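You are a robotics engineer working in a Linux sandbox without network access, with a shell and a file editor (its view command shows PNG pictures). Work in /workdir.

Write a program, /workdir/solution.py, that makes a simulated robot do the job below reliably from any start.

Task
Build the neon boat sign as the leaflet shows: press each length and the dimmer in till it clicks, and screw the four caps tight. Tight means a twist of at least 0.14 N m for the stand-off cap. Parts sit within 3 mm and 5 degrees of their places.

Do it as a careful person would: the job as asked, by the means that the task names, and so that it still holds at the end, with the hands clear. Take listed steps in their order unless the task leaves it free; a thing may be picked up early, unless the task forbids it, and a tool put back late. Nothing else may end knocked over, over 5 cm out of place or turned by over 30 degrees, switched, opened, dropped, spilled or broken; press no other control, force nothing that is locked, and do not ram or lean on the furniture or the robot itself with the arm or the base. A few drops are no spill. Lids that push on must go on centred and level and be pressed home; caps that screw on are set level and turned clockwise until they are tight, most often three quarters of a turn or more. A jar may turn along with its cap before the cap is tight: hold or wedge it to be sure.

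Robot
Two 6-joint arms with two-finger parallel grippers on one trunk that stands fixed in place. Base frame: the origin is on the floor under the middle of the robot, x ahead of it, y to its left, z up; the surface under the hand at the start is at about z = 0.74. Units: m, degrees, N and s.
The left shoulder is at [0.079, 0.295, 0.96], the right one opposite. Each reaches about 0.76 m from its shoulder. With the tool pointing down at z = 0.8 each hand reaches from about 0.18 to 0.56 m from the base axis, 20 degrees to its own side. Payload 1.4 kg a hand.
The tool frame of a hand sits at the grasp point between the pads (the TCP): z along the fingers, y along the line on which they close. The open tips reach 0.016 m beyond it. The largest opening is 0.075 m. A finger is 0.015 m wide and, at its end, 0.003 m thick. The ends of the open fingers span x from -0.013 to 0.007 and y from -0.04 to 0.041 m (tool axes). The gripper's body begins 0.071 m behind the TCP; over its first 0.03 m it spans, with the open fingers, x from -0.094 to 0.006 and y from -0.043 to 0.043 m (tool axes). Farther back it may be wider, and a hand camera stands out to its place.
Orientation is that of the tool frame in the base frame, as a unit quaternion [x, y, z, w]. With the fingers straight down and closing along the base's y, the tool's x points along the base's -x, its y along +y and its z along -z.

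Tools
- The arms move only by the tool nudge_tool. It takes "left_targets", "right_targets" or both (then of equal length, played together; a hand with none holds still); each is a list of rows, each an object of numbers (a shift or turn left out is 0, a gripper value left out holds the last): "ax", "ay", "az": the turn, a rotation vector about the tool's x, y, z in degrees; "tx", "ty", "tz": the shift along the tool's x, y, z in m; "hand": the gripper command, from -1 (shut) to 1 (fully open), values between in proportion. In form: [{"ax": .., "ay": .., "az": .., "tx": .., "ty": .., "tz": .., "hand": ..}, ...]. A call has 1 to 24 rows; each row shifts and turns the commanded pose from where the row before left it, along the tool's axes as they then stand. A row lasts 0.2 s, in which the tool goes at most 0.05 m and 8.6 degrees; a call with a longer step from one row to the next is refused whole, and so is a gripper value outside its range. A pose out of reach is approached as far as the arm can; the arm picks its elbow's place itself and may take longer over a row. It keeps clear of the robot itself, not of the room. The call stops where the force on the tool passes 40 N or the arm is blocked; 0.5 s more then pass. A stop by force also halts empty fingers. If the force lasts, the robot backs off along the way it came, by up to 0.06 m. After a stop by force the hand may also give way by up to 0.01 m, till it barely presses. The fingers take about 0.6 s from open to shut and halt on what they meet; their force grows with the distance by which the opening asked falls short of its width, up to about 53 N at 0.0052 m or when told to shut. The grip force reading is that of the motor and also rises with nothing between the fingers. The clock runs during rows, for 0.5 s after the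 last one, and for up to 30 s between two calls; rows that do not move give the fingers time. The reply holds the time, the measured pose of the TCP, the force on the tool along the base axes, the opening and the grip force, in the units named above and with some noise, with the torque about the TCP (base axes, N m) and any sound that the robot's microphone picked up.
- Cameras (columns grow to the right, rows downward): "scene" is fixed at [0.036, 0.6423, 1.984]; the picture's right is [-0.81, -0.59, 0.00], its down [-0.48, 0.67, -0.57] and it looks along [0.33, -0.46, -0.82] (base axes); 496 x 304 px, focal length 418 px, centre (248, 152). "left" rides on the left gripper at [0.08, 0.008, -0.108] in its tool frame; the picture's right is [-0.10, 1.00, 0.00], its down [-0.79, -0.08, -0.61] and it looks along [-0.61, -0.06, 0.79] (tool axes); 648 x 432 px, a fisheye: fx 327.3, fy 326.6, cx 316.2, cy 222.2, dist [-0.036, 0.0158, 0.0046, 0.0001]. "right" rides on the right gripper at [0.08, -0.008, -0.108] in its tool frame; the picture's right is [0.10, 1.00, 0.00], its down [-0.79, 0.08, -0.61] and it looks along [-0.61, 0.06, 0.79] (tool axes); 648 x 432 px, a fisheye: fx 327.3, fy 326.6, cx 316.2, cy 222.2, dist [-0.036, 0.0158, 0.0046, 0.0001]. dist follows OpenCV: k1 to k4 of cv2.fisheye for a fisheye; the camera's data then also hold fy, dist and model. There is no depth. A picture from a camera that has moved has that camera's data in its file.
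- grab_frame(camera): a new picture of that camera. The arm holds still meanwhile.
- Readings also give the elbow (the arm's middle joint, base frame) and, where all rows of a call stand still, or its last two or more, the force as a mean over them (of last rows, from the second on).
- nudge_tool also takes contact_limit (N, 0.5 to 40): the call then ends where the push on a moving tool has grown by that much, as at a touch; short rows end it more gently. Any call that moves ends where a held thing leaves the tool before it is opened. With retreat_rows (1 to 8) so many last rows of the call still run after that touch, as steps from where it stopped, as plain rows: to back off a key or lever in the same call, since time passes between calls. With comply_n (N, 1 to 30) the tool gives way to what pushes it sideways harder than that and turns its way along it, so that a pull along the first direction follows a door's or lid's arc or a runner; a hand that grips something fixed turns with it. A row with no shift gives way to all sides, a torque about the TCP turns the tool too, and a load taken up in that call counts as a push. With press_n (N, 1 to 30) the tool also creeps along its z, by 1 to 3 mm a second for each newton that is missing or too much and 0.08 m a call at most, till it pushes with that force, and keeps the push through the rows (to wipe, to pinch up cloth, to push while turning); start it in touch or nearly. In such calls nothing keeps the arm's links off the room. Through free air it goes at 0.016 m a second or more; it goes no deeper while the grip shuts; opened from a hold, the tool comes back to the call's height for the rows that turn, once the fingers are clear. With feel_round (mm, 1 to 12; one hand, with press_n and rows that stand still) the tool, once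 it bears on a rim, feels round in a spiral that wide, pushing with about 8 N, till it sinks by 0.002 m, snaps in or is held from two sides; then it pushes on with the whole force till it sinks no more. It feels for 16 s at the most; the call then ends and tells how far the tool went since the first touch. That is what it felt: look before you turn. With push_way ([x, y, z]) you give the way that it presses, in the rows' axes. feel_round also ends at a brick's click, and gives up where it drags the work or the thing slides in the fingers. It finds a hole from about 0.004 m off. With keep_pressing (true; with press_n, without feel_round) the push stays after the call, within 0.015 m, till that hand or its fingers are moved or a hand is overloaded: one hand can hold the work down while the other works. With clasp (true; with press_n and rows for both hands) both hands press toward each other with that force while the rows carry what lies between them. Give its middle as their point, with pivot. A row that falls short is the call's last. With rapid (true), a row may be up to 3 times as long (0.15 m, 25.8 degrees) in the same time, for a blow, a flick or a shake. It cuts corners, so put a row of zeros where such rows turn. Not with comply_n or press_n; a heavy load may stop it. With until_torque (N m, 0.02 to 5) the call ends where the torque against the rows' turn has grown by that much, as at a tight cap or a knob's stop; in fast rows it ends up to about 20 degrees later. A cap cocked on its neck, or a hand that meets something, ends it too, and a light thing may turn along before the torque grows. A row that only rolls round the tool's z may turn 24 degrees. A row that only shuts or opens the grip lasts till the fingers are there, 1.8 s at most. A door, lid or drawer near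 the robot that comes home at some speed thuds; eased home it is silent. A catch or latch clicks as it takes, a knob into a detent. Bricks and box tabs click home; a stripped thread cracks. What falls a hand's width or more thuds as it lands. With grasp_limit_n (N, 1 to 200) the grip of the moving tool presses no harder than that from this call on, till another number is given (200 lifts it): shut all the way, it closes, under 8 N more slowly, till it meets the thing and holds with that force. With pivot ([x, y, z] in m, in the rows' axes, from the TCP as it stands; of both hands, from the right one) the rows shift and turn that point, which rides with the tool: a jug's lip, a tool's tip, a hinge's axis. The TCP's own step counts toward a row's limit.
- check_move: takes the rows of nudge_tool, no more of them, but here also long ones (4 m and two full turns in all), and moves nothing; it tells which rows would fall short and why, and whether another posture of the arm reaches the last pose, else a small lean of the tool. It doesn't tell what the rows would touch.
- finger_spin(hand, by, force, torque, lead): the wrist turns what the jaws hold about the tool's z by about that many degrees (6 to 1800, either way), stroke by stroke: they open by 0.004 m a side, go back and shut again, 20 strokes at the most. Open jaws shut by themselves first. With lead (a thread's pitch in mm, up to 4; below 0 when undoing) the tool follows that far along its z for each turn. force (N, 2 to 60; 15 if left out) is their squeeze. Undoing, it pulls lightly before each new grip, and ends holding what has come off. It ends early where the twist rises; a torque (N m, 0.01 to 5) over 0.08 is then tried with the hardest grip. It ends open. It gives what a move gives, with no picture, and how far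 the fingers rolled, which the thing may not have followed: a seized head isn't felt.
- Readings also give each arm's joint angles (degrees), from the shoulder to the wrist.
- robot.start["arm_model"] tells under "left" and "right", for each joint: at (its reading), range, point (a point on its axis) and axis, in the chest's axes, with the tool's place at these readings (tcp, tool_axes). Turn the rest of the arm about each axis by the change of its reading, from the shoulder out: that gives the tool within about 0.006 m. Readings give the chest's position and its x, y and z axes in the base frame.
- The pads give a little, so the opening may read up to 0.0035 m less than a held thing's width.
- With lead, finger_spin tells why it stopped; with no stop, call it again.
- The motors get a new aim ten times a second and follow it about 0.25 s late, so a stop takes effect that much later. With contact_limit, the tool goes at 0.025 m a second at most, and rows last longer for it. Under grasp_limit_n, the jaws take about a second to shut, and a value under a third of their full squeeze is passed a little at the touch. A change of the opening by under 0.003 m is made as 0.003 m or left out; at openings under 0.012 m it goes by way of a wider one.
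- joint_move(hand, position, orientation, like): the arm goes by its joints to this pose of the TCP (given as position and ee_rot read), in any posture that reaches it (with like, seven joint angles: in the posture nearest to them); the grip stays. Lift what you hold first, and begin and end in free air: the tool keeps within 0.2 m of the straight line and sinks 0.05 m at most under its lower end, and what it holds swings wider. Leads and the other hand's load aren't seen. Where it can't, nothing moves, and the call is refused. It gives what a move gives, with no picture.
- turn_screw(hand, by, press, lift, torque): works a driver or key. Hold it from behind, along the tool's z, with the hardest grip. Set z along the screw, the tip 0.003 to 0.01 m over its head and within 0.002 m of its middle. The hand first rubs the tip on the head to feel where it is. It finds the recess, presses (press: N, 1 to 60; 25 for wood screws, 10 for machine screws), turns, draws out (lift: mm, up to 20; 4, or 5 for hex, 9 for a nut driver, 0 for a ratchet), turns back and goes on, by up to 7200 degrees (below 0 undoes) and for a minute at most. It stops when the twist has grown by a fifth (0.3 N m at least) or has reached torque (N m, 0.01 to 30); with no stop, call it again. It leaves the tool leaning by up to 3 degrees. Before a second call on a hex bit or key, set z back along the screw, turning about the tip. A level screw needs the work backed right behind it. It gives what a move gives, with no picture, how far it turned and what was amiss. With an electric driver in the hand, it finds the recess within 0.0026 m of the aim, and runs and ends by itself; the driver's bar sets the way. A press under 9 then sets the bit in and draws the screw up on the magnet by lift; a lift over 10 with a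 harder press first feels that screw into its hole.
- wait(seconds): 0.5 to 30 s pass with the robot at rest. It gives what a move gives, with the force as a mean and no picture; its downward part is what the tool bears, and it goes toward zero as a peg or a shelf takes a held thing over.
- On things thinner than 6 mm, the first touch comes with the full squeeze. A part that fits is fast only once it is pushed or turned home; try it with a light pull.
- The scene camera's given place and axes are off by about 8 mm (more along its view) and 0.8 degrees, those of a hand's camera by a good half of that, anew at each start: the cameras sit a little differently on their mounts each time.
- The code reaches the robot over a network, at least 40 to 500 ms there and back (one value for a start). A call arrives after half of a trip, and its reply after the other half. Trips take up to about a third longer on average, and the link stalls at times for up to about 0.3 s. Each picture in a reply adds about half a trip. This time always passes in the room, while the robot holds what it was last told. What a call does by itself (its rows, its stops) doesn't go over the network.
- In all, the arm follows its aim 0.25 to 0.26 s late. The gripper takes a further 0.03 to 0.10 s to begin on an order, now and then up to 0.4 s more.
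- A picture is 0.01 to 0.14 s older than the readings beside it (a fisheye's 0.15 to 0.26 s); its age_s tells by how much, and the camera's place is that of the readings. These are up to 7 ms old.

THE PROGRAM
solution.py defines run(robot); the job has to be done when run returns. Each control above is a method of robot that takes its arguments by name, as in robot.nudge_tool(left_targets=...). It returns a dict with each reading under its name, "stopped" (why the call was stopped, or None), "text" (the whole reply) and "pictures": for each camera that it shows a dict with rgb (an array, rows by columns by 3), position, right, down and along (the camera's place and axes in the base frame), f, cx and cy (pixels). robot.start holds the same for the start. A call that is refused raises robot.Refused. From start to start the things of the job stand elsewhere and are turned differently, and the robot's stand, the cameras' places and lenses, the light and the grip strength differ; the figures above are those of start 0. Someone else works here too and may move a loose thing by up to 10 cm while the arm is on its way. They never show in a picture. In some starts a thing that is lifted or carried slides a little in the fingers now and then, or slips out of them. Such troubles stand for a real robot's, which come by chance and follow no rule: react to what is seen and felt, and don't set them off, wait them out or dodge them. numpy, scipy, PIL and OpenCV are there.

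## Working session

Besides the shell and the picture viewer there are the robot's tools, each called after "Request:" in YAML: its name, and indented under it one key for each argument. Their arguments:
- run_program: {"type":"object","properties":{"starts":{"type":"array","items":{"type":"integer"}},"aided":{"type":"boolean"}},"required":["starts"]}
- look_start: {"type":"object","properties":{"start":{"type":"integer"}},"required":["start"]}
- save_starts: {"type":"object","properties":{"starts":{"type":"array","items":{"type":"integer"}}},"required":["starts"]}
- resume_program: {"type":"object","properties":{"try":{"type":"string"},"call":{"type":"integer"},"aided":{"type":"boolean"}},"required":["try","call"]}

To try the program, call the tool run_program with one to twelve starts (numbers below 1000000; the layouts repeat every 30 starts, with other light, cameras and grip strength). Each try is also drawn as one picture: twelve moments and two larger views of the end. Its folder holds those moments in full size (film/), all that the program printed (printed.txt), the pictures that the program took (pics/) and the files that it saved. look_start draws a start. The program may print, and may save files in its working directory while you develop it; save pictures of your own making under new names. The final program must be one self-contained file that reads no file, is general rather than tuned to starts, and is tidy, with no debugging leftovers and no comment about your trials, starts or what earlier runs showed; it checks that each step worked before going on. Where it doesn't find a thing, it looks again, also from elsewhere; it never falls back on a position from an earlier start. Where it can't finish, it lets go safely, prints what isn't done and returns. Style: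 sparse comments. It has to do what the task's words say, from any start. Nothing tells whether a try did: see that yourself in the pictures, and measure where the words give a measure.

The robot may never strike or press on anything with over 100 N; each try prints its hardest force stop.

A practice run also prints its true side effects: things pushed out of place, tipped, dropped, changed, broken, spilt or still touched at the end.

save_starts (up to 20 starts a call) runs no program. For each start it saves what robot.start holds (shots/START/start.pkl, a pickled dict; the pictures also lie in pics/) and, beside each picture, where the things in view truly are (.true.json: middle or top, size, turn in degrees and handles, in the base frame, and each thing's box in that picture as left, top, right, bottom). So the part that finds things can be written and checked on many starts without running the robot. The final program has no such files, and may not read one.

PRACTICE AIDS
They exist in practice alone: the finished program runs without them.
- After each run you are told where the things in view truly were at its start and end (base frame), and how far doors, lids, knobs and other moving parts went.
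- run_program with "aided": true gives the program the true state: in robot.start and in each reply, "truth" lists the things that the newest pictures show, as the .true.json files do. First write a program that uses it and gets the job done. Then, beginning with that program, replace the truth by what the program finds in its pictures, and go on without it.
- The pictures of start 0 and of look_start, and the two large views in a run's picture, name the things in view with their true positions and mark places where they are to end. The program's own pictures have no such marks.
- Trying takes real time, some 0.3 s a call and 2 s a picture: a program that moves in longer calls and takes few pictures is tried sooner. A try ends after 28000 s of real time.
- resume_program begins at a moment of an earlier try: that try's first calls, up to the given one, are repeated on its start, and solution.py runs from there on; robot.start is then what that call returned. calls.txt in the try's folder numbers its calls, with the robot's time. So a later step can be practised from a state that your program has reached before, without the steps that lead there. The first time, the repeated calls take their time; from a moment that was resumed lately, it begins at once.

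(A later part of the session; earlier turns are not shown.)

```bash
cd /workdir; cat src/30_vision.py
```

```text
# ---------------------------------------------------------------- pictures

TABLE_RGB = np.array([76.0, 130.0, 102.0])
COLOURS = {  # hue from, to; saturation from, to; least brightness
    'table': (136, 168, 0.27, 0.54, 35), 'red': (-14, 15, 0.48, 1, 65), 'orange': (16, 41, 0.55, 1, 115),
    'yellow': (43, 72, 0.42, 1, 100), 'green': (105, 141, 0.54, 1, 65), 'blue': (196, 225, 0.58, 1, 85),
    'purple': (255, 298, 0.35, 1, 75), 'pink': (310, 348, 0.22, 0.75, 100), 'white': (0, 360, 0, 0.22, 135),
    'grey': (0, 360, 0, 0.2, 72), 'floor': (195, 235, 0.25, 0.7, 45)}


def sample(image, at):
    at = np.asarray(at, np.float32)
    if not at.size:
        return np.zeros(at.shape[:2] + image.shape[2:], np.float32)
    return cv2.remap(image, at[..., 0], at[..., 1], cv2.INTER_LINEAR)


def disc(radius):
    return cv2.getStructuringElement(cv2.MORPH_ELLIPSE, (2 * radius + 1,) * 2)


def table_gain(rgb, otherwise):
    """Channel gains that give the green table top its usual colour."""
    pixels = rgb[:340:3, ::3].reshape(-1, 3).astype(float)
    r, g, b = pixels.T
    green = (g > 1.35 * r) & (g < 2.2 * r) & (g > 1.1 * b) & (g < 1.55 * b) & (g > 60)
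    return TABLE_RGB / np.median(pixels[green], 0) if green.sum() > 600 else otherwise


class Picture:
    def __init__(self, shot, gain, mount, opening):
        self.focal, self.centre = np.array([shot['f'], shot['fy']]), np.array([shot['cx'], shot['cy']])
        self.dist, self.opening, self.masks = shot['dist'], opening, {}
        self.rgb = cv2.GaussianBlur(shot['rgb'].astype(np.float32), (0, 0), 0.7) * gain.astype(np.float32)
        self.hsv = cv2.cvtColor(self.rgb, cv2.COLOR_RGB2HSV)
        self.camera = self.tool = None
        self.set_mount(mount)

    def set_mount(self, mount):
        self.mount = mount
        clear = np.zeros(self.rgb.shape[:2], np.uint8)
        cv2.circle(clear, tuple(int(c) for c in self.centre), int(1.07 * self.focal[0]), 1, -1)
        slides = grid((0.008, -0.05), np.linspace(-0.062, 0.062, 5), (-0.052, -0.09))
        solids = [slides] + [finger(FINGER_RINGS[i:i + 2].reshape(-1, 3), side, self.opening)
                             for side in (1, -1) for i in range(3)]
        for solid in solids:
            cv2.fillConvexPoly(clear, cv2.convexHull(self.project(apply(inv(mount), solid)).astype(np.int32)), 0)
        self.clear = cv2.erode(clear, disc(4), borderValue=0).astype(np.float32)

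    def place(self, tool):
        self.tool, self.camera = tool, tool @ self.mount

    def project(self, points):
        off = np.maximum(norm(points[..., :2]), 1e-9)
        angle = np.minimum(np.arctan2(off, points[..., 2]), 1.5)
        bent = angle * np.polyval([*self.dist[::-1], 1], angle ** 2)
        return points[..., :2] * (bent / off)[..., None] * self.focal + self.centre

    def mask(self, colour, shade=0.0):
        """One where the picture has this colour, and the given value where it has it in shade."""
        hue, saturation, value = np.moveaxis(self.hsv, -1, 0)
        if colour == 'steel':  # it takes on the light and the colours around it
            return np.float32(((0.35 - saturation) / 0.15).clip(0, 1) * np.minimum((value - 35) / 70, (235 - value) / 45).clip(0, 1))
        if (colour, shade) not in self.masks:
            low, high, pale, strong, dim = COLOURS[colour]
            tinted = ((hue - low) % 360 <= high - low) & (saturation >= pale) & (saturation <= strong)
            self.masks[colour, shade] = np.float32(tinted * np.maximum(value >= dim, shade * (value >= 0.56 * dim)))
        return self.masks[colour, shade]

    def pixels(self, frame, points):
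        return self.project(apply(inv(self.camera) @ frame, points))


def plane_points(half, step, z=0.0):
    x, y = (np.arange(-h, h + step / 2, step) for h in half)
    return np.stack(np.broadcast_arrays(x, y[:, None], z), -1)


# ---------------------------------------------------------------- fitting models to edges

def profiles(picture, to_camera, points, across, reach):
    """Pixel rows across the given points, in half-pixel steps, and a pixel's size at each."""
    at, across = apply(to_camera, points), across @ to_camera[:3, :3].T
    size = norm(at) / picture.focal[0]
    steps = np.arange(-2 * reach, 2 * reach + 1) / 2
    return picture.project(at[:, None] + (across * size[:, None])[:, None] * steps[:, None]), size, steps


def summit(strength, choice, steps):
    rows, best = np.arange(len(choice)), choice.argmax(1).clip(2, len(steps) - 3)
    a, b, c = (strength[rows, best + d] for d in (-2, 0, 2))
    return steps[best] + np.clip(0.5 * (a - c) / np.minimum(a - 2 * b + c, -1e-6), -0.75, 0.75), choice[rows, best]


def measure_edges(picture, to_camera, points, across, reach, inside, clear):
    """Finds, across each point, where a mask ends. Gives offsets (px), pixel sizes, found and visible."""
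    at, size, steps = profiles(picture, to_camera, points, across, reach + 3)
    rgb, member, free = sample(picture.rgb, at), sample(inside, at), sample(clear, at)
    strength, steps = norm(rgb[:, 6:-2] - rgb[:, 2:-6]), steps[4:-4]
    gate = (member[:, :-8] - member[:, 8:]).clip(0) * free[:, :-8] * free[:, 8:]
    offset, score = summit(strength, np.minimum(strength, 30 + strength / 4) * gate * (1 - 0.3 * (steps / reach) ** 2), steps)
    return offset, size, score > 10, free[:, len(steps) // 2:len(steps) // 2 + 9].min(1) > 0.5


def measure_lines(picture, to_camera, points, across, reach, widths, clear):
    """The same for thin light lines of the given apparent widths."""
    at, size, steps = profiles(picture, to_camera, points, across, reach + 14)
    grey, free = sample(picture.rgb, at).min(-1), sample(clear, at)
    half = np.clip(np.rint(widths / size), 2, 11).astype(int)[:, None]
    rows, columns = np.arange(len(points))[:, None], np.arange(24, len(steps) - 24)
    left, right = grey[rows, columns - 2 * half], grey[rows, columns + 2 * half]
    strength = sum(grey[rows, columns + k * (half // 2)] for k in (-1, 0, 1)) / 3 - (left + right) / 2
    gate = (abs(left - right) < 0.5 * strength) * free[rows, columns - 2 * half] * free[rows, columns + 2 * half]
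    offset, score = summit(strength, np.minimum(strength, 20 + strength / 4) * gate, steps[columns])
    visible = (free[:, len(steps) // 2] > 0.5) & (widths / size > 1.2)
    return offset, size, (score > 11) & visible, visible


class Fit:
    """Refines a pose on measured edges. The guess is trusted as far as the spreads (m, degrees) about the pivot say.
    Glare may move all edges outward alike, by about the swell (px)."""

    def __init__(self, measure, guess, spreads, reaches, pivot=(0, 0, 0), start=None, swell=0.001):
        prior = np.diag(1 / np.r_[spreads[:3], np.radians(spreads[3:]), swell] ** 2)
        about = pose(None, pivot)
        self.pose = guess if start is None else start
        for reach in reaches:
            points, across, offset, size, found, visible, trust = (np.concatenate(c) for c in zip(*measure(self.pose, reach)))
            jac = (np.c_[across, np.cross(points - pivot, across), size] / size[:, None])[found]
            away, step = np.r_[untwist(inv(guess @ about) @ self.pose @ about), 0], np.zeros(7)
            for scale in (reach, reach / 2, reach / 4, reach / 4):
                weight = trust[found] / (1 + ((offset[found] - jac @ step) / scale) ** 2) ** 2
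                information = jac.T @ (jac * weight[:, None])
                step = np.linalg.solve(information + prior, jac.T @ (weight * offset[found]) - prior @ away)
            self.pose = self.pose @ about @ twist(step[:6]) @ inv(about)
        miss = np.full(len(offset), 9.0)
        miss[found] = abs(offset[found] - jac @ step)
        self.count, self.visible = int((miss < 1.2).sum()), int((visible | found).sum())
        self.share = self.count / max(self.visible, 1)
        self.misfit = np.mean(np.minimum(miss[visible | found], 2) ** 2) if self.visible else 4.0
        self.information, self.covariance = information[:6, :6], np.linalg.inv(information + prior)[:6, :6]
        self.swell=step[6] #dbg
        self.surprise = (away + step) @ prior @ (away + step)


def outline_in(picture, frame, shape):
    eye = apply(inv(frame), picture.camera[:3, 3])
    if shape.name == 'cap' and not is_raised(frame):  # its side mirrors the table, so only its top stands out
        rim = shape.rings[-1]
        return rim, unit(np.cross(np.cross(UP, rim), eye - rim)), np.zeros(len(rim))
    return shape.outline(eye)


def shape_edges(picture, frame, shape, reach, clear=None):
    to_camera = inv(picture.camera) @ frame
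    points, across, _ = outline_in(picture, frame, shape)
    clear = picture.clear if clear is None else clear
    shade = 0.45 if is_raised(frame) else 0.7
    found = measure_edges(picture, to_camera, points, across, reach, picture.mask(shape.colour, shade), clear)
    return points, across, *found, np.ones(len(points))


def fit_shape(pictures, shape, guess, spreads, reaches, pivot=(0, 0, 0), start=None):
    return Fit(lambda frame, reach: [shape_edges(p, frame, shape, reach) for p in pictures],
               guess, spreads, reaches, pivot, start, 0.5)


def fit_mount(hand, pictures):
    """Finds the camera's true place on the hand from the outline of the fingers."""
    def outline(picture):
        points, across = [], []
        for corners, side in zip(FINGER_CORNERS, (SIDE[hand], -SIDE[hand])):
            c = finger(corners, side, picture.opening)
            for a, b, count, ends in ((0, 1, 2, 0.3), (1, 2, 7, 0.1), (2, 3, 10, 0.12), (5, 4, 14, 0.08)):
                at = c[a] + np.linspace(ends, 1 - ends, count)[:, None] * (c[b] - c[a])
                points.append(at)
                across.append(side * unit(np.cross(c[b] - c[a], at - eye)))
        return np.concatenate(points), np.concatenate(across)

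    def backdrop(picture):
        return picture.mask('table') + picture.mask('floor') * (picture.hsv[..., 2] > 80)

    def measure(to_camera, reach):
        for p, (points, across) in zip(pictures, outlines):
            found = measure_edges(p, to_camera, points, across, reach, 1 - backdrop(p), np.ones_like(p.clear))
            yield points, across, *found, np.ones(len(points))

    eye, nominal = MOUNT[hand][:3, 3], inv(MOUNT[hand])
    outlines = [outline(p) for p in pictures]
    sideways = np.arange(-10.5, 11, 1.5)
    shifts, score = grid(sideways, sideways, np.arange(-24, 25, 3)) @ nominal[:3, :3] * MM, 0
    for p, (points, across) in zip(pictures, outlines):
        outer, inner = (sample(backdrop(p), p.project(apply(nominal, points + side * across + shifts[:, None])))
                        for side in (MM, -MM))
        score = score + (outer - inner).sum(1)
    fit = Fit(measure, nominal, (0.006,) * 3 + (0.35,) * 3, (6, 4, 3, 3), eye,
              nominal @ pose(None, shifts[score.argmax()]))
    log('mount',hand,fit.count,fit.share,np.sqrt(np.diag(fit.covariance))*S6,untwist(fit.pose@MOUNT[hand])*S6) #dbg
    return inv(fit.pose) if fit.count > 80 else None


# ---------------------------------------------------------------- seeing the board

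def printed_lines(places):
    lines = [apply(p.seat, p.shape.line[1:-1]) * (1, 1, 0) for p in places if p.state == 'empty' and p.shape.width < 0.013]
    lines = [resample(line, 0.005) for line in lines] or [np.zeros((2, 3))]
    return np.concatenate(lines), np.concatenate([tangents(line) for line in lines])


def board_rim():
    t = np.linspace(-0.95, 0.95, 30)
    sides = [(np.c_[t, t * 0 + s], (0, s, 0)) for s in (1, -1)] + [(np.c_[t * 0 + s, t], (s, 0, 0)) for s in (1, -1)]
    points = np.concatenate([at * (BOARD_HALF - 0.0005) for at, _ in sides])
    return np.c_[points, np.zeros(len(points))], np.repeat([out for _, out in sides], len(t), 0).astype(float)


def covered(picture, solids):
    """The picture's clear pixels, less those behind the given (pose, shape) pairs."""
    clear = picture.clear.astype(np.uint8)
    for frame, shape in solids:
        rings = picture.pixels(frame, shape.rings).astype(np.int32)
        for pair in zip(rings, rings[1:]):
            cv2.fillConvexPoly(clear, cv2.convexHull(np.concatenate(pair)), 0)
    return cv2.erode(clear, disc(2)).astype(np.float32)


def fit_board(picture, places, guess, spreads, reaches, held=(), start=None):
    lines, along = printed_lines(places)
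    rim, outward = board_rim()
    solids = [(p.seat, p.shape) for p in places if p.state == 'seated' and p.shape.width < 0.013]
    solids += [(p.seat, STUD) for p in places if p.state == 'empty' and p.shape.name == 'cap']
    cores = np.concatenate([apply(seat, shape.core) for seat, shape in solids] + [np.zeros((0, 3))])
    clear = covered(picture, held)
    bare = covered(picture, [*held, *[(guess @ p.seat, p.shape) for p in places if p.state != 'empty']])

    def measure(frame, reach):
        to_camera = inv(picture.camera) @ frame
        eye = inv(to_camera)[:3, 3]
        across = unit(np.cross(along, lines - eye))
        widths = 0.003 * abs(np.sum(across * np.cross(UP, along), 1))
        yield lines, across, *measure_lines(picture, to_camera, lines, across, reach, widths, bare), np.full(len(lines), 2.0)
        far = np.sum((eye - rim) * outward, 1) < 0
        across = unit(np.cross(np.cross(UP, outward), eye - rim))[far]
        offset, size, found, visible = measure_edges(picture, to_camera, rim[far], across, reach, 1 - picture.mask('table'), bare)
        yield rim[far], across, offset, size, found, visible & (eye[2] > 0.3 * norm(eye - rim[far])), np.full(far.sum(), 0.4)
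        for seat, shape in solids:
            points, across, offset, size, found, visible, trust = shape_edges(picture, frame @ seat, shape, reach, clear)
            points, across = apply(seat, points), across @ seat[:3, :3].T
            free, mirrored = in_view(eye, points + 0.0015 * across, cores), across[:, 2] < -0.5
            yield points, across, offset, size, found & free, visible & free & ~mirrored, trust * (1.0 if shape is STUD else 0.4)

    return Fit(measure, guess, spreads, reaches, apply(inv(guess), picture.tool[:3, 3]), start)


def best_match(image, anchors, patterns, weights):
    """Lays each pattern of weighted points (in cells) at each anchor; gives the best score and anchor of each."""
    flat = np.array([1, image.shape[1]])
    anchors, patterns = np.rint(anchors).astype(int), np.rint(patterns).astype(int)
    scores = np.array([image.take((anchors @ flat)[:, None] + p, mode='clip') @ np.float32(weights) for p in patterns @ flat])
    return scores.max(1), anchors[scores.argmax(1)]


def spun(points, yaws):
    return apply(pose(turn(2, np.asarray(yaws, float))), points)[..., :2]


def align_board(picture, places, guess):
    """Slides, turns and scales the pattern of lines and parts till it lies on the picture."""
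    step, half = 0.002, np.array([0.28, 0.24])
    at = picture.pixels(guess, plane_points(half, step))
    light = cv2.morphologyEx(sample(picture.hsv[..., 2], at), cv2.MORPH_TOPHAT, disc(5))
    image = cv2.GaussianBlur(np.minimum(light, 30) * sample(picture.clear, at), (0, 0), 1.3)
    points = np.concatenate([apply(p.seat, p.shape.line[::2]) for p in places])
    scales, yaws = grid(np.arange(0.88, 1.13, 0.04), np.arange(-6, 7, 2)).T
    scores, cells = best_match(image, half / step + grid(*[np.arange(-24, 25, 2)] * 2),
                               spun(points, yaws) * scales[:, None, None] / step, np.ones(len(points)))
    best, eye = scores.argmax(), apply(inv(guess), picture.camera[:3, 3])
    return guess @ pose(turn(2, yaws[best]), eye + (np.r_[cells[best] * step - half, 0] - eye) / scales[best])


def find_board_near(picture, places, guesses):
    fits = [fit_board(picture, places, align_board(picture, places, g), (0.03,) * 3 + (5,) * 3, (10, 8, 6, 4, 3, 3))
            for g in guesses]
    best = max(fits, key=lambda f: f.count)
    return best if best.count > 90 and best.share > 0.6 else None


def search_board(picture, places):
    """Looks for the board anywhere on the table; gives its fit or None."""
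    step, half, middle = 0.012, np.array([0.48, 0.66]), flat_pose(0.45, 0, BOARD_Z, 0)
    at = picture.pixels(middle, plane_points(half, step))
    dark = ((picture.hsv[..., 2] < 85) & (picture.mask('table') + picture.mask('floor') == 0)).astype(np.float32)
    image = sample(cv2.blur((dark - picture.mask('table')) * picture.clear, (7, 7)), at)
    points, yaws = plane_points((0.21, 0.165), 0.03).reshape(-1, 3), np.arange(0, 180, 5)
    outside = (abs(points[:, :2]) - BOARD_HALF).max(1)
    scores, cells = best_match(image, grid(np.arange(20, 61), np.arange(20, 91)), spun(points, yaws) / step,
                               -np.sign(outside.round(3)))
    crosswise = abs((yaws - yaws[scores.argmax()]) % 180 - 90) < 45
    for best in (scores.argmax(), np.where(crosswise, scores, -np.inf).argmax()):
        fit = find_board_near(picture, places, [middle @ flat_pose(*cells[best] * step - half, 0, yaws[best] + about)
                                                for about in (0, 180)])
        if fit:
            return fit
    return None


# ---------------------------------------------------------------- seeing the parts

TABLE = flat_pose(0.5, 0, TABLE_Z, 0)
TABLE_HALF, CELL = (0.42, 0.84), 0.003
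STRAY_Z = BOARD_Z + 0.007
WIDE = (16, 10, 6, 4, 3)


class Thing:
    """A loose part: from how far away it was seen, and the places that it has been found not to fit."""

    def __init__(self, shape, frame, distance=0.6, misfits=()):
        self.shape, self.pose, self.distance = shape, settled(frame), distance
        self.foot_known, self.misfits = False, list(misfits)


def is_raised(frame):
    return frame[2, 3] > TABLE_Z + 0.012


def settled(frame):
    return frame if is_raised(frame) else flat_pose(*frame[:2, 3], TABLE_Z, yaw_of(frame))


@functools.cache
def pattern(shape):
    """Points on a part (weight 1) and around it (negative), from the middle of its line, for a number of yaws."""
    points = plane_points((shape.radius + 0.012,) * 2, 0.002).reshape(-1, 3)
    away = norm(points[:, None] - shape.line).min(1) - shape.width / 2
    if shape.width > 0.025:
        away = np.maximum(away, abs(points[:, 0]) - shape.line[-1, 0])
    inside, around = points[away < -0.001][::5], points[abs(away - 0.009) < 0.002][::5]
    anchor = shape.line[len(shape.line) // 2]
    yaws = np.arange(0, 1 if len(shape.line) == 1 else 360 // len(shape.turns), 7.5)
    return (yaws, spun(anchor[None], yaws)[:, 0], spun(np.r_[inside, around] - anchor, yaws) / CELL,
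            np.r_[np.ones(len(inside)), np.full(len(around), -0.5)])


def fit_resting(picture, shape, guess, reaches=(8, 5, 3, 3)):
    """Fits a loose part in each way that it may rest: on its foot, or, if straight, on either side."""
    shape, height = shape.upright, 0.001 + 0.007 * norm(guess[:3, 3] - picture.camera[:3, 3])
    spreads = (0.02, 0.02, 0.006, 8, 8, 20) if is_raised(guess) else (0.02, 0.02, height, 0.3, 0.3, 20)
    ways = [(shape, guess)]
    if shape.on_side:
        ways += [(shape.on_side, guess @ pose(turn(2, half))) for half in (0, 180)]
    return [(s, fit_shape([picture], s, g, spreads, reaches)) for s, g in ways]


def likeliest(ways):
    return min(ways, key=lambda way: way[1].misfit)


def shows_crease(picture, shape, frame):
    """Whether a length on its side has the sharp edge of its foot where this pose puts it."""
    to_camera, edge = inv(picture.camera) @ frame, shape.line[1:-1] + (0, 0.0075, 0.012)
    across = unit(np.cross(inv(to_camera)[:3, 3] - edge, (1, 0, 0)))
    light = np.median(sample(picture.rgb.sum(-1), profiles(picture, to_camera, edge, across, 3)[0]), 0)
    log('  crease %.2f'%np.log(light[:-6] / light[6:]).max()) #dbg
    return (light[:-6] / light[6:]).max() > 1.25


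def top_view(picture, height):
    """Where the cells of the table top lie in the picture, and which of them it shows well."""
    points = apply(shifted(TABLE, height * UP), plane_points(TABLE_HALF, CELL))
    at = picture.pixels(np.eye(4), points)
    rays = picture.camera[:3, 3] - points
    distance = norm(rays)
    return at, sample(picture.clear, at) * (distance < 0.6) * (rays[..., 2] > 0.4 * distance)


def tint(shape):
    return 'grey' if shape.colour in ('white', 'steel') else shape.colour


def find_parts(picture, shapes, skip, level=TABLE_Z):
    """The parts that the picture shows whole at this level, outside the cells to be skipped."""
    at, clear = top_view(picture, level - TABLE_Z + 0.008)
    things = []
    for colour in sorted({tint(s) for s in shapes}):
        kinds = [s for s in shapes if tint(s) == colour]
        member = sample(picture.mask(colour), at) * clear * ~skip
        table = sample(picture.mask('table') if level == TABLE_Z else 1 - picture.mask(colour), at) * clear
        image = np.float32(member - table)
        blobs = cv2.morphologyEx(np.uint8(member > 0.5), cv2.MORPH_OPEN, np.ones((2, 2), np.uint8))
        count, labels, boxes, _ = cv2.connectedComponentsWithStats(blobs)
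        for label in range(1, count):
            x, y, w, h, area = boxes[label]
            if area > 1500 or table[max(y - 3, 0):y + h + 3, max(x - 3, 0):x + w + 3].sum() < 2 * (w + h):
                continue
            blob = cv2.dilate(np.uint8(labels[y:y + h, x:x + w] == label), disc(1))
            cells = np.argwhere(blob)[:, ::-1] + (x, y)
            for _ in range(3):
                thing = (image[cells[:, 1], cells[:, 0]] > 0.5).sum() > 20 and match_blob(picture, kinds, image, cells, level)
                if not thing:
                    break
                things.append(thing)
                line = apply(inv(TABLE) @ thing.pose, thing.shape.line)[:, :2]
                cells = cells[norm(cells[:, None] * CELL - TABLE_HALF - line).min(1) > thing.shape.width / 2 + 0.012]
    return things


def match_blob(picture, kinds, image, cells, level):
    """Explains a blob, or a piece of it, by the kind of part that fits best."""
    matches = []
    for shape in kinds:
        yaws, anchors, points, weights = pattern(shape)
        scores, at = best_match(image, cells[::1 + len(cells) // 150], points, weights)
        best = scores.argmax()
        if scores[best] > 0.55 * abs(weights).sum():
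            x, y = TABLE[:2, 3] + at[best] * CELL - TABLE_HALF - anchors[best]
            matches.append((scores[best], shape, flat_pose(x, y, level, yaws[best])))
    for _, shape, guess in sorted(matches, key=lambda m: -m[0])[:2]:
        shape, fit = likeliest(fit_resting(picture, shape, guess))
        if abs(fit.pose[2, 3] - level) < (0.016 if is_raised(guess) else 0.009) and is_whole(picture, shape, fit.pose):
            return Thing(shape, fit.pose, norm(fit.pose[:3, 3] - picture.camera[:3, 3]))
    return None


def is_whole(picture, shape, frame):
    """Whether the part's outline shows all round; on the open table, at both its ends too."""
    _, _, offset, _, found, _, _ = shape_edges(picture, frame, shape, 3)
    good, end = found & (abs(offset) < 1.5), outline_in(picture, frame, shape)[2]
    if is_raised(frame):
        return good.mean() > 0.6
    return good.mean() > (0.87 if shape.name == 'cap' else 0.7) and all(good[end == e].sum() >= 0.55 * (end == e).sum() for e in (1, 2))


def coverage(picture, shape, frame):
    """Along a part at this pose: how many points the picture shows, and how many of them in the part's colour."""
    points = shape.rings[-1] * (0.6, 0.6, 1) if shape.name == 'cap' else shape.line + 0.013 * UP
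    at = picture.pixels(frame, points[None])
    clear = sample(picture.clear, at) > 0.9
    return np.array([clear.sum(), (sample(picture.mask(tint(shape)), at)[clear] > 0.5).sum()])
```

```bash
cd /workdir; cat src/40_arm.py src/50_bench.py
```

```text
# ---------------------------------------------------------------- the arms

# Joint offsets (degrees), then shift and turn of the arm's root and of its flange.
ERROR_MEAN = np.r_[np.zeros(8), -0.003, 0, -0.014, np.zeros(7)]
ERROR_SPREAD = np.r_[0.4, 0.6, 0.6, 2.5, 2, 0.7, np.array([9, 4, 3]) * MM, np.radians([0.2, 0.5, 0.5]),
                     np.array([8, 5, 7]) * MM, np.radians([0.7, 0.9, 4.5])]
SAG = np.array([0, 0.045, 0.022, 0.254, 0.607, 0])  # degrees per N m
BACKLASH = np.array([0.177, 0.097, 0.035, 0.057, 0.108, 0.066])
STIFFNESS = np.radians([80, 80, 80, 10, 10, 10])  # N m per degree
BIAS = np.array([0, -0.22, 0.05, -0.2, 0.04, 0])  # the middle of a joint's friction, degrees
JITTER = np.array([0.06, 0.14, 0.22, 0.13, 0.08, 0.1])  # how exactly a joint stops after a run
STICK = np.array([0.12, 0.17, 0.5, 0.15, 0.16, 0.1])  # and after a small step
LOW, HIGH = np.array([-100, -70, -68, -84, -78, -113]), np.array([100, 108, 74, 84, 78, 113])
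ACROSS = 72  # how far an arm may swing in front of the trunk
SUBSETS, SHOULDER = grid(*[(0, 1)] * 6), np.eye(6)[1]
MOST_LEAD = np.repeat((9.9, 7.8), 3)  # a joint that is led farther counts as blocked
MOST_PUSH, BODY_GAP = 44, 0.012
PUSHES = grid(*[np.linspace(-0.35, 0.35, 15)] * 2, (-1,))
TOLERANCE = np.array([0.0005, 0.0005, 0.0012])
LOOSE = np.diag(1 / np.r_[0.001, 0.001, 0.001, np.radians([2.5, 2.5, 2])])


def sag(hand, q):
    torque = weight_torque(hand, q)
    return SAG * torque + np.array([0, 0, 0, 0.16, 0, 0]) * np.tanh(torque / 0.1)


def true_tool(hand, errors, sagged):
    root = pose(None, arm_root(hand))
    return root @ twist(errors[6:12]) @ inv(root) @ forward(hand, sagged + errors[:6]) @ twist(errors[12:])


class Arm:
    """One arm: knows its true pose from its calibration, and steers its joints through their friction."""

    def __init__(self, robot, hand):
        self.robot, self.hand = robot, hand
        self.errors, self.mount, self.gain = ERROR_MEAN.copy(), MOUNT[hand], np.ones(3)
        self.aim, self.adrift, self.clicked = read_joints(hand, robot.start), True, False
        self.low, self.high, self.trails = LOW.copy(), HIGH.copy(), np.zeros((2, 6, 3)).tolist()
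        (self.low if hand == 'left' else self.high)[0] = -SIDE[hand] * ACROSS
        self.read(robot.start)

    def band(self, q):
        """How far a joint's reading trails its aim."""
        load = abs(weight_torque(self.hand, q))
        return np.array([0.35, 0.06, 1.1, 1.12, 1.03, 0.8]) + load * (0, 0.15, 0, 0, 0, 0)

    def hear(self, reply):
        self.clicked |= 'snap' in reply['text']

    def read(self, reply):
        reading = read_joints(self.hand, reply)
        self.q = reading - BACKLASH * np.clip(1.3 * (self.aim - reading) / self.band(reading), -1, 1)
        self.width, self.force = reply[self.hand + '_width'], np.array(reply[self.hand + '_ft_force'])
        self.reply = reply

    def tool_at(self, q):
        return true_tool(self.hand, self.errors, q + sag(self.hand, q))

    @property
    def tool(self):
        return self.tool_at(self.q)

    def sagged_joints(self, tools):
        root = pose(None, arm_root(self.hand))
        nominal = (root @ inv(twist(self.errors[6:12])) @ inv(root)) @ tools @ inv(twist(self.errors[12:]))
        return inverse(self.hand, nominal) - self.errors[:6]

    def joints(self, tools):
        """Joint angles for true tool poses; NaN for those out of reach."""
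        sagged = self.sagged_joints(tools)
        q = sagged - sag(self.hand, sagged - sag(self.hand, sagged))
        q[~np.all((q > self.low) & (q < self.high), -1)] = np.nan
        return q

    def near(self, tool, offset):
        """The shifted pose, leaned so that the sticky elbow need not turn on the way between the two."""
        q = self.sagged_joints(tool)
        leans = Rotation.from_rotvec(np.outer(np.linspace(-0.06, 0.06, 41), turn(2, np.nan_to_num(q[0]))[:, 1]))
        tools = pose(leans.as_matrix() @ tool[:3, :3], tool[:3, 3] + offset)
        bend = abs(self.joints(tools)[:, 2] - self.joints(tool)[2])
        return shifted(tool, offset) if np.isnan(bend).all() else tools[np.nanargmin(bend)]

    def send(self, aims, opening=None, opening_row=0, **options):
        """Plays joint aims as rows. A call that is cut short raises Trouble."""
        if self.adrift:
            self.jump(self.aim)
        rows, last = [], self.aim
        for aim in aims:
            for count in range(1, 200):
                poses = forward(self.hand, np.linspace(last, aim, count + 1))
                steps = untwist(inv(poses[:-1]) @ poses[1:])
                if norm(steps[:, :3]).max() < 0.048 and norm(steps[:, 3:]).max() < np.radians(8.4):
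                    break
            rows += [dict(zip(('tx', 'ty', 'tz', 'ax', 'ay', 'az'), map(float, (*s[:3], *np.degrees(s[3:]))))) for s in steps]
            last = aim
        for row, width in zip(rows[opening_row:], () if opening is None else np.atleast_1d(opening)):
            row['hand'] = float(np.clip(2 * width / WIDE_OPEN - 1, -1, 1))
        self.aim = last
        for first in range(0, len(rows), 24):
            try:
                reply = self.robot.nudge_tool(**{self.hand + '_targets': rows[first:first + 24]}, **options)
            except self.robot.Refused as refusal:
                reply = dict(self.reply, stopped=str(refusal), text='')
            self.hear(reply)
            if reply['stopped'] or 'out of reach' in reply['text']:
                self.aim, self.adrift = read_joints(self.hand, reply), True
                self.read(reply)
                raise Trouble(reply['stopped'] or 'a pose is out of reach')
        self.read(reply)

    def jump(self, q):
        """Moves by an absolute command, which also makes the aim known again."""
        tool, side = forward(self.hand, q), SIDE[self.hand]
        like = [-side * q[0], q[1], 0, q[2] + 90, q[3], side * q[4] + 90, -side * q[5]]
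        self.adrift = False
        try:
            reply = self.robot.joint_move(hand=self.hand, position=tool[:3, 3].tolist(), like=[float(a) for a in like],
                                          orientation=Rotation.from_matrix(tool[:3, :3]).as_quat().tolist())
        except self.robot.Refused:
            return
        self.aim = q
        self.hear(reply)
        self.read(reply)

    def lead(self, q, way):
        """The aim, less the angle, at which joints that turn this way come to rest."""
        back, forth = np.array([[np.median(seen[-25:]) for seen in side] for side in self.trails])
        return BIAS + way * (self.band(q) + BACKLASH) + (1 - way) / 2 * back + (1 + way) / 2 * forth

    def learn_friction(self, step):
        trail = self.aim - self.q - BIAS - np.sign(step) * (self.band(self.q) + BACKLASH)
        for j in np.flatnonzero((abs(step) > 1.2) & (abs(trail) < 0.8)):
            self.trails[int(step[j] > 0)][j].append(trail[j])

    def glide(self, path, opening=None, **options):
        """Follows joint poses, each joint led by its friction, and slows down at the end."""
        if not len(path) or np.isnan(path).any():
            raise Trouble('a pose is out of reach')
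        aims, last, lead = [], self.q, self.aim - self.q
        for q in path:
            lead = np.where(abs(q - last) > 0.3, self.lead(q, np.sign(q - last)), lead)
            aims.append(q + lead)
            last, step = q, q - last
        longest = max(abs(step).max(), 0.1)
        ending = [aims[-1] - step * rest / longest for rest in (5, 2, 0.6, 0, 0) if rest < longest]
        self.send(aims[:-1] + ending, opening, **options)
        self.learn_friction(step)
        self.adrift = abs(self.q - last).max() > 2.5
        if self.adrift: log('  ADRIFT',self.q-last) #dbg

    def miss(self, tool, q=None):
        now = self.tool_at(self.q if q is None else q)
        return np.r_[tool[:3, 3] - now[:3, 3], Rotation.from_matrix(tool[:3, :3] @ now[:3, :3].T).as_rotvec()]

    def step_to(self, tool, weights):
        """A joint move to a nearby pose, leaving still those joints whose jitter would do more harm than good."""
        def solve(parts, miss):
            return np.linalg.solve(np.swapaxes(parts, -1, -2) @ parts + np.eye(6) * 0.01, (miss @ parts)[..., None])[..., 0]

        jac, miss = weights @ np.radians(jacobian(self.hand, self.q)), weights @ self.miss(tool)
        steps = solve(jac * SUBSETS[:, None], miss)
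        jitter = np.where(abs(steps) > 1.2, JITTER, STICK) * SUBSETS * norm(jac.T)
        best = (norm(steps @ jac.T - miss) ** 2 + norm(jitter) ** 2).argmin()
        step = steps[best] + solve(jac * SUBSETS[best], weights @ self.miss(tool, self.q + steps[best]))
        return step * SUBSETS[best]

    def creep(self, step):
        """A short, slow move: takes up the slack in the joints that have to turn, then turns them together."""
        if not np.all((self.q + step > self.low - 2) & (self.q + step < self.high + 2)):
            raise Trouble('a pose is out of reach')
        way, middle = np.sign(step), self.lead(self.q, 0)
        start = self.q + np.where(way == 0, middle + 0.85 * (self.aim - self.q - middle), self.lead(self.q, way))
        start = np.where((way * (self.aim - start) > 0) & (abs(step) < 0.5), self.aim, start)
        aims = np.linspace(start, start + step, int(abs(step).max() / 1.2) + 2)
        self.send([*aims[int(abs(start - self.aim).max() < 0.6):], aims[-1]])
        self.learn_friction(step)

    def ease(self, tool, weights=LOOSE):
        self.creep(self.step_to(tool, weights))

    def settle(self, tool, weights=LOOSE, within=1.8, tries=4):
        """Creeps up on a nearby pose, till the weighted miss is small enough."""
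        for _ in range(tries):
            if abs(weights @ self.miss(tool)).max() < within or not self.step_to(tool, weights).any():
                break
            self.ease(tool, weights)

    def nod(self, q, depth):
        """The turn of the shoulder alone that lowers the tool so far: the one move that keeps to its line."""
        return SHOULDER * np.degrees(depth / -jacobian(self.hand, q)[2, 1])

    def raised(self, tool, height):
        q = self.joints(tool)
        if np.isnan(q).any():
            raise Trouble('a pose is out of reach')
        return self.tool_at(q - self.nod(q, height))

    def sink_to(self, tool, beyond):
        self.creep(self.nod(self.q, beyond - self.miss(tool)[2]))

    def aiming_weights(self, points):
        """Weighs a miss by what it does to these points, and hardly at all along the way that the shoulder lowers them."""
        levers = np.asarray(points) - self.tool[:3, 3]
        shifts = [np.c_[np.eye(3), np.cross(np.eye(3), lever).T] / TOLERANCE[:, None] for lever in levers]
        weights = np.concatenate(shifts + [np.eye(6)[3:] / np.radians(2)])
        way = unit(weights @ jacobian(self.hand, self.q)[:, 1])
        return weights - 0.7 * np.outer(way, way @ weights)

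    def pushes(self, q, point, slants=PUSHES):
        """For pushes of various slants: the joints' leads for each newton downward, and the most newtons to be had."""
        leads = slants @ jacobian(self.hand, q, point)[..., :3, :] / STIFFNESS
        most = np.minimum(1 / (abs(leads) / MOST_LEAD).max(-1), MOST_PUSH)
        room, left = off_body(self.hand, q)[..., None], off_body(self.hand, q[..., None, :] + leads * most[..., None])
        return leads, most * np.where(left < np.minimum(room, BODY_GAP), (room - BODY_GAP).clip(0) / (room - left).clip(1e-9), 1)

    def push(self, point, force):
        """Bears down on what the hand touches, at a slant if need be; tells whether the joints had that much to give."""
        leads, most = self.pushes(self.q, point)
        best = (np.minimum(most, force) - 8 * norm(PUSHES[:, :2]) ** 2).argmax()
        aim = self.q + leads[best] * min(most[best], force)
        self.send([*np.linspace(self.aim, aim, int(abs(aim - self.aim).max() / 2.5) + 2)[1:], aim])
        log('    push %.0f of %.0f slant'%(force,most[best]),PUSHES[best,:2],'F',self.force,'lead',self.aim-self.q,'w %.1f'%(self.width*1000),self.clicked) #dbg
        return most[best] >= force

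    def grip(self, opening, **options):
        """Moves the fingers; before they open, it takes the strain off the joints."""
        try:
            self.send([self.q + self.lead(self.q, 0)] * 2 if opening else [self.aim], opening, -1, **options)
        except Trouble:
            self.send([self.aim], opening, **options)

    def look(self):
        reply = self.robot.grab_frame(camera=self.hand)
        self.hear(reply)
        shot = reply['pictures'][self.hand]
        self.gain = table_gain(shot['rgb'], self.gain)
        picture = Picture(shot, self.gain, self.mount, self.width)
        picture.q, picture.hand = self.q, self.hand
        picture.place(self.tool)
        return picture


class Calibration:
    """Finds the arms' errors and the board's place from pictures of the board."""

    def __init__(self, arms):
        self.arms, self.views, self.board = arms, [], flat_pose(0.45, 0, BOARD_Z, 90)

    def add(self, picture, fit):
        if not self.views:
            self.board = flat_pose(*fit.pose[:2, 3], BOARD_Z, yaw_of(fit.pose))
        floor = np.diag(np.r_[[0.0003] * 3, np.radians([0.07] * 3)] ** 2)
        weight = np.linalg.cholesky(np.linalg.inv(np.linalg.inv(fit.information + np.eye(6) * 10) + floor)).T
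        self.views.append([picture.hand, picture.q + sag(picture.hand, picture.q), inv(fit.pose) @ picture.camera, weight])
        self.solve(3 if len(self.views) < 20 else 1)

    def move_board(self, seen):
        board = flat_pose(*seen[:2, 3], BOARD_Z, yaw_of(seen))
        for view in self.views:
            view[2] = inv(board) @ self.board @ view[2]
        self.board = board

    def solve(self, rounds):
        groups = {hand: [np.array(c) for c in zip(*(v[1:] for v in self.views if v[0] == hand))] for hand in self.arms}

        def misses(hand, errors, board):
            q, cameras, weights = groups[hand]
            seen = cameras @ inv(self.arms[hand].mount)
            modelled = inv(flat_pose(*board[:2], BOARD_Z, board[2])) @ true_tool(hand, errors, q)
            spin = Rotation.from_matrix(modelled[:, :3, :3] @ np.swapaxes(seen[:, :3, :3], 1, 2)).as_rotvec()
            return (weights @ np.c_[modelled[:, :3, 3] - seen[:, :3, 3], spin][..., None])[..., 0]

        spread = np.r_[ERROR_SPREAD, ERROR_SPREAD, 0.1, 0.1, 20]
        for _ in range(rounds):
            x = np.concatenate([arm.errors for arm in self.arms.values()] + [self.board[:2, 3], [yaw_of(self.board)]])
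            normal, gradient = np.eye(39), (x - np.r_[ERROR_MEAN, ERROR_MEAN, x[36:]]) / spread
            for number, hand in enumerate(self.arms):
                if not groups[hand]:
                    continue
                own = np.r_[18 * number:18 * number + 18, 36:39]
                values = np.array([misses(hand, v[:18], v[18:]) for v in x[own] + np.r_[[np.zeros(21)], np.diag(spread[own]) * 1e-4]])
                trust = np.repeat(1 / (1 + norm(values[0]) ** 2 / 100), 6)
                jac = (values[1:] - values[0]).reshape(21, -1) / 1e-4
                normal[np.ix_(own, own)] += (jac * trust) @ jac.T
                gradient[own] += (jac * trust) @ values[0].ravel()
            x -= np.linalg.solve(normal, gradient) * spread
            for number, arm in enumerate(self.arms.values()):
                arm.errors = x[18 * number:18 * number + 18]
            self.board = flat_pose(*x[36:38], BOARD_Z, x[38])
# ---------------------------------------------------------------- the bench: what lies where, and where there is room


def hand_points():
    """Points along a finger's edges, and points on the rest of the hand."""
    front, back = FINGER_RINGS[:3, 1], FINGER_RINGS[:3, 2]
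    rails = [*FINGER_RINGS[:3].swapaxes(0, 1), (2 * front + back) / 3, (front + 2 * back) / 3]
    edges = np.concatenate([resample(rail[i:i + 2], step) for rail in rails for i, step in ((0, 0.003), (1, 0.007))])
    body = [grid(np.linspace(-0.094, 0.008, 7), np.linspace(-0.045, 0.045, 6), (-0.071, -0.105)),
            grid(np.linspace(-0.052, 0.008, 4), (-0.04, 0.04), (-0.05,)),
            grid((-0.085, -0.005), (-0.04, 0.04), (-0.14, -0.2)),
            grid((0.03, 0.05), (-0.01, 0.01), (-0.11,))]
    return edges, np.concatenate(body)


FINGER_POINTS, BODY_POINTS = hand_points()
CAMERA_POINTS = grid((-0.015, 0.015), (-0.015, 0.015), (-0.026, 0.002))
KNOB = turn(2, np.arange(0, 360, 30)) @ (0.009, 0, 0.022)


def fingers(opening):
    return np.concatenate([finger(FINGER_POINTS, side, opening) for side in (1, -1)])


def fixtures(place):
    """Footprints, in the part's frame, of the clips, stops or stud at a place."""
    shape = place.shape
    if shape.name == 'cap':
        return [grid((-0.003, 0.003), (-0.003, 0.003), (0,))]
    line, along = shape.line, tangents(shape.line)
    spots = [(line[0] - 0.002 * along[0], along[0], 0.001, 0.004), (line[-1] + 0.002 * along[-1], along[-1], 0.001, 0.004)]
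    for clip in place.clips:
        way = along[norm(line[:, :2] - clip).argmin()]
        spots += [(np.r_[clip, 0] + side * (shape.width / 2 + 0.0018) * np.cross(UP, way), way, 0.004, 0.0012) for side in (1, -1)]
    return [at + grid((-long, long), (-wide, wide)) @ np.array([way, np.cross(UP, way)]) for at, way, long, wide in spots]


class Relief:
    """The heights of all that stands on the table, a millimetre to the cell."""

    def __init__(self, bench, without=None):
        self.fine = cv2.resize(bench.clutter(), None, fx=3, fy=3, interpolation=cv2.INTER_NEAREST)
        layers = [(BOARD_Z, apply(bench.board, grid(*np.outer(BOARD_HALF, (-1, 1)), (0,))))]
        solids = [(t.pose, t.shape) for t in bench.things if t is not without]
        for place in bench.places:
            seat = bench.board @ place.seat
            layers += [(BOARD_Z + CLIP_HEIGHT, apply(seat, outline)) for outline in fixtures(place)]
            solids += [(seat, place.shape)] * (place.state != 'empty')
        for frame, shape in solids:
            rings = apply(frame, shape.rings)
            layers += [(rings[..., 2].max(), np.concatenate(pair)) for pair in zip(rings, rings[1:])]
            if shape.name == 'dimmer':
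                layers.append((apply(frame, KNOB)[:, 2].max(), apply(frame, KNOB)))
        for top, outline in sorted(layers, key=lambda layer: layer[0]):
            cv2.fillConvexPoly(self.fine, cv2.convexHull(self.cells(outline)), float(top))
        self.fine = cv2.dilate(self.fine, np.ones((3, 3), np.uint8))
        self.coarse = cv2.dilate(self.fine, np.ones((19, 19), np.uint8))

    def cells(self, points):
        cells = np.rint((points[..., :2] - (TABLE[:2, 3] - TABLE_HALF)) / MM + 1).astype(np.int32)
        return np.clip(cells, 0, np.array(self.fine.shape[::-1], np.int32) - 1)

    def room_below(self, layer, points):
        cells = self.cells(points)
        return (points[..., 2] - layer[cells[..., 1], cells[..., 0]]).min(-1)

    def clearance(self, arm, tools, opening):
        """How far the hand could sink from each pose; negative where it would touch something."""
        body = apply(tools, np.r_[BODY_POINTS, apply(arm.mount, CAMERA_POINTS)])
        tips = apply(tools, fingers(opening))
        return np.minimum(self.room_below(self.fine, tips), self.room_below(self.coarse, body) - 0.005)


class Bench:
    def __init__(self, calibration):
        self.calibration, self.places, self.things = calibration, make_places(), []
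        self.cells = apply(TABLE, plane_points(TABLE_HALF, CELL))
        self.bare, self.open, self.pale = (np.zeros(self.cells.shape[:2], bool) for _ in range(3))

    @property
    def board(self):
        return self.calibration.board

    def off_board(self, points):
        return (abs(apply(inv(self.board), points)[..., :2]) - BOARD_HALF).max(-1)

    def is_on_table(self, points):
        cells = np.rint((points[..., :2] - TABLE[:2, 3] + TABLE_HALF) / CELL).astype(int)
        table = (self.bare | self.near_things(0.015)) & (self.off_board(self.cells) > 0)
        return table[cells[..., 1].clip(0, len(table) - 1), cells[..., 0].clip(0, table.shape[1] - 1)].mean() > 0.95

    def near(self, things, radius):
        near = np.zeros(self.bare.shape, np.uint8)
        for thing in things:
            line = np.rint((apply(inv(TABLE) @ thing.pose, thing.shape.line)[:, :2] + TABLE_HALF) / CELL).astype(np.int32)
            cv2.polylines(near, [np.r_[line, line[-1:]]], False, 1, int((2 * radius + thing.shape.width) / CELL))
        return near > 0

    def near_things(self, radius, without=None):
        return self.near([thing for thing in self.things if thing is not without], radius)

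    def remove(self, thing):
        self.bare |= self.near_things(0.008) & ~self.near_things(0.008, thing)
        self.open |= self.near_things(0.02) & ~self.near_things(0.02, thing)
        self.things.remove(thing)

    def forget(self, thing):
        self.bare &= ~self.near([thing], 0.003)
        self.things.remove(thing)

    def note(self, picture, stray=None):
        """Takes in what a picture shows of the table and of the parts on it, and of a stray part on the board."""
        at, clear = top_view(picture, 0)
        bare, floor, pale = (sample(picture.mask(colour), at) * clear > 0.9 for colour in ('table', 'floor', 'grey'))
        self.bare, self.open, self.pale = self.bare | bare, self.open | bare | floor, self.pale | pale
        for thing in [t for t in self.things if is_gone(picture, t)]:
            self.remove(thing)
        found = find_parts(picture, list({p.shape: 0 for p in self.places}), self.off_board(self.cells) < 0.003)
        if stray and not any(t.shape.upright is stray and self.off_board(t.pose[:3, 3]) < 0.04 for t in found):
            found += self.strays(picture, stray)
        for new in found:
            same = [t for t in self.things if overlap(t, new)]
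            if all(new.distance < t.distance + 0.03 for t in same):
                new.misfits = [place for t in same for place in t.misfits]
                self.things = [t for t in self.things if t not in same] + [new]

    def strays(self, picture, shape):
        """Parts of a kind that lie about on the board. One that has fallen into its place is noted as loose there."""
        def share_over(thing, place):
            line = apply(inv(self.board @ place.seat) @ thing.pose, thing.shape.line)
            return np.mean(norm((line[:, None] - place.shape.line)[..., :2]).min(1) < (0.005 if place.state == 'empty' else 0.009))

        filled = [p for p in self.places if p.state != 'empty' and tint(p.shape) == tint(shape)]
        skip = (self.off_board(self.cells) > 0.03) | self.near([Thing(p.shape, self.board @ p.seat) for p in filled], 0.004)
        found = [t for t in find_parts(picture, [shape], skip, STRAY_Z) if all(share_over(t, p) < 0.5 for p in filled)]
        for thing, place in itertools.product(found, self.places):
            if place.state == 'empty' and place.shape is thing.shape and thing in found and share_over(thing, place) == 1:
                place.state = 'loose'
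                found.remove(thing)
        return found

    def clutter(self):
        """Heights for what is neither table nor part: small things are low, large ones may be tall."""
        unknown = np.uint8(~self.open & ~self.near_things(0.02) & (self.off_board(self.cells) > 0.035))
        unknown &= cv2.dilate(np.uint8(self.pale & ~self.open), disc(10))
        large = cv2.dilate(cv2.morphologyEx(unknown, cv2.MORPH_OPEN, disc(8)), disc(8)) & unknown & (self.cells[..., 0] > 0.55)
        return np.float32(TABLE_Z + 0.02 * cv2.morphologyEx(unknown, cv2.MORPH_OPEN, disc(1)) + 0.25 * large)

    def free_spots(self, shape, thing=None):
        """Poses on the table with room around the part, and a cost for those with little."""
        free = (self.bare | self.near_things(0.006)) & ~self.near_things(0.003, thing) & (self.off_board(self.cells) > 0)
        room = cv2.distanceTransform(cv2.morphologyEx(np.uint8(free), cv2.MORPH_CLOSE, disc(1)), cv2.DIST_L2, 3) * CELL
        cells = np.argwhere(room[::8, ::8] > 0.02)[:, ::-1] * 8
        yaws = [0] if shape.name == 'cap' else np.arange(0, 360, 30)
        at, yaw = np.repeat(cells * CELL - TABLE_HALF, len(yaws), 0), np.tile(yaws, len(cells))
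        local = flat_pose(*at.T, 0, yaw)
        line = np.rint((apply(local, shape.line)[..., :2] + TABLE_HALF) / CELL).astype(int)
        least = room[line[..., 1].clip(0, room.shape[0] - 1), line[..., 0].clip(0, room.shape[1] - 1)].min(1) - shape.width / 2
        keep = (least > (0.021 if shape is not shape.upright else 0.016)) & (local[:, 0, 3] + TABLE[0, 3] < 0.68)
        return TABLE @ local[keep], (0.05 - least[keep]).clip(0) ** 2 * 1200


def is_gone(picture, thing):
    at = picture.pixels(thing.pose, thing.shape.line[None] + 0.008 * UP)
    near = norm(thing.pose[:3, 3] - picture.camera[:3, 3]) < max(thing.distance + 0.05, 0.3)
    return near and (sample(cv2.erode(picture.mask('table'), disc(4)) * picture.clear, at) > 0.9).mean() > 0.4


def overlap(a, b):
    return norm(apply(a.pose, a.shape.line)[:, None] - apply(b.pose, b.shape.line)).min() < 0.011
```

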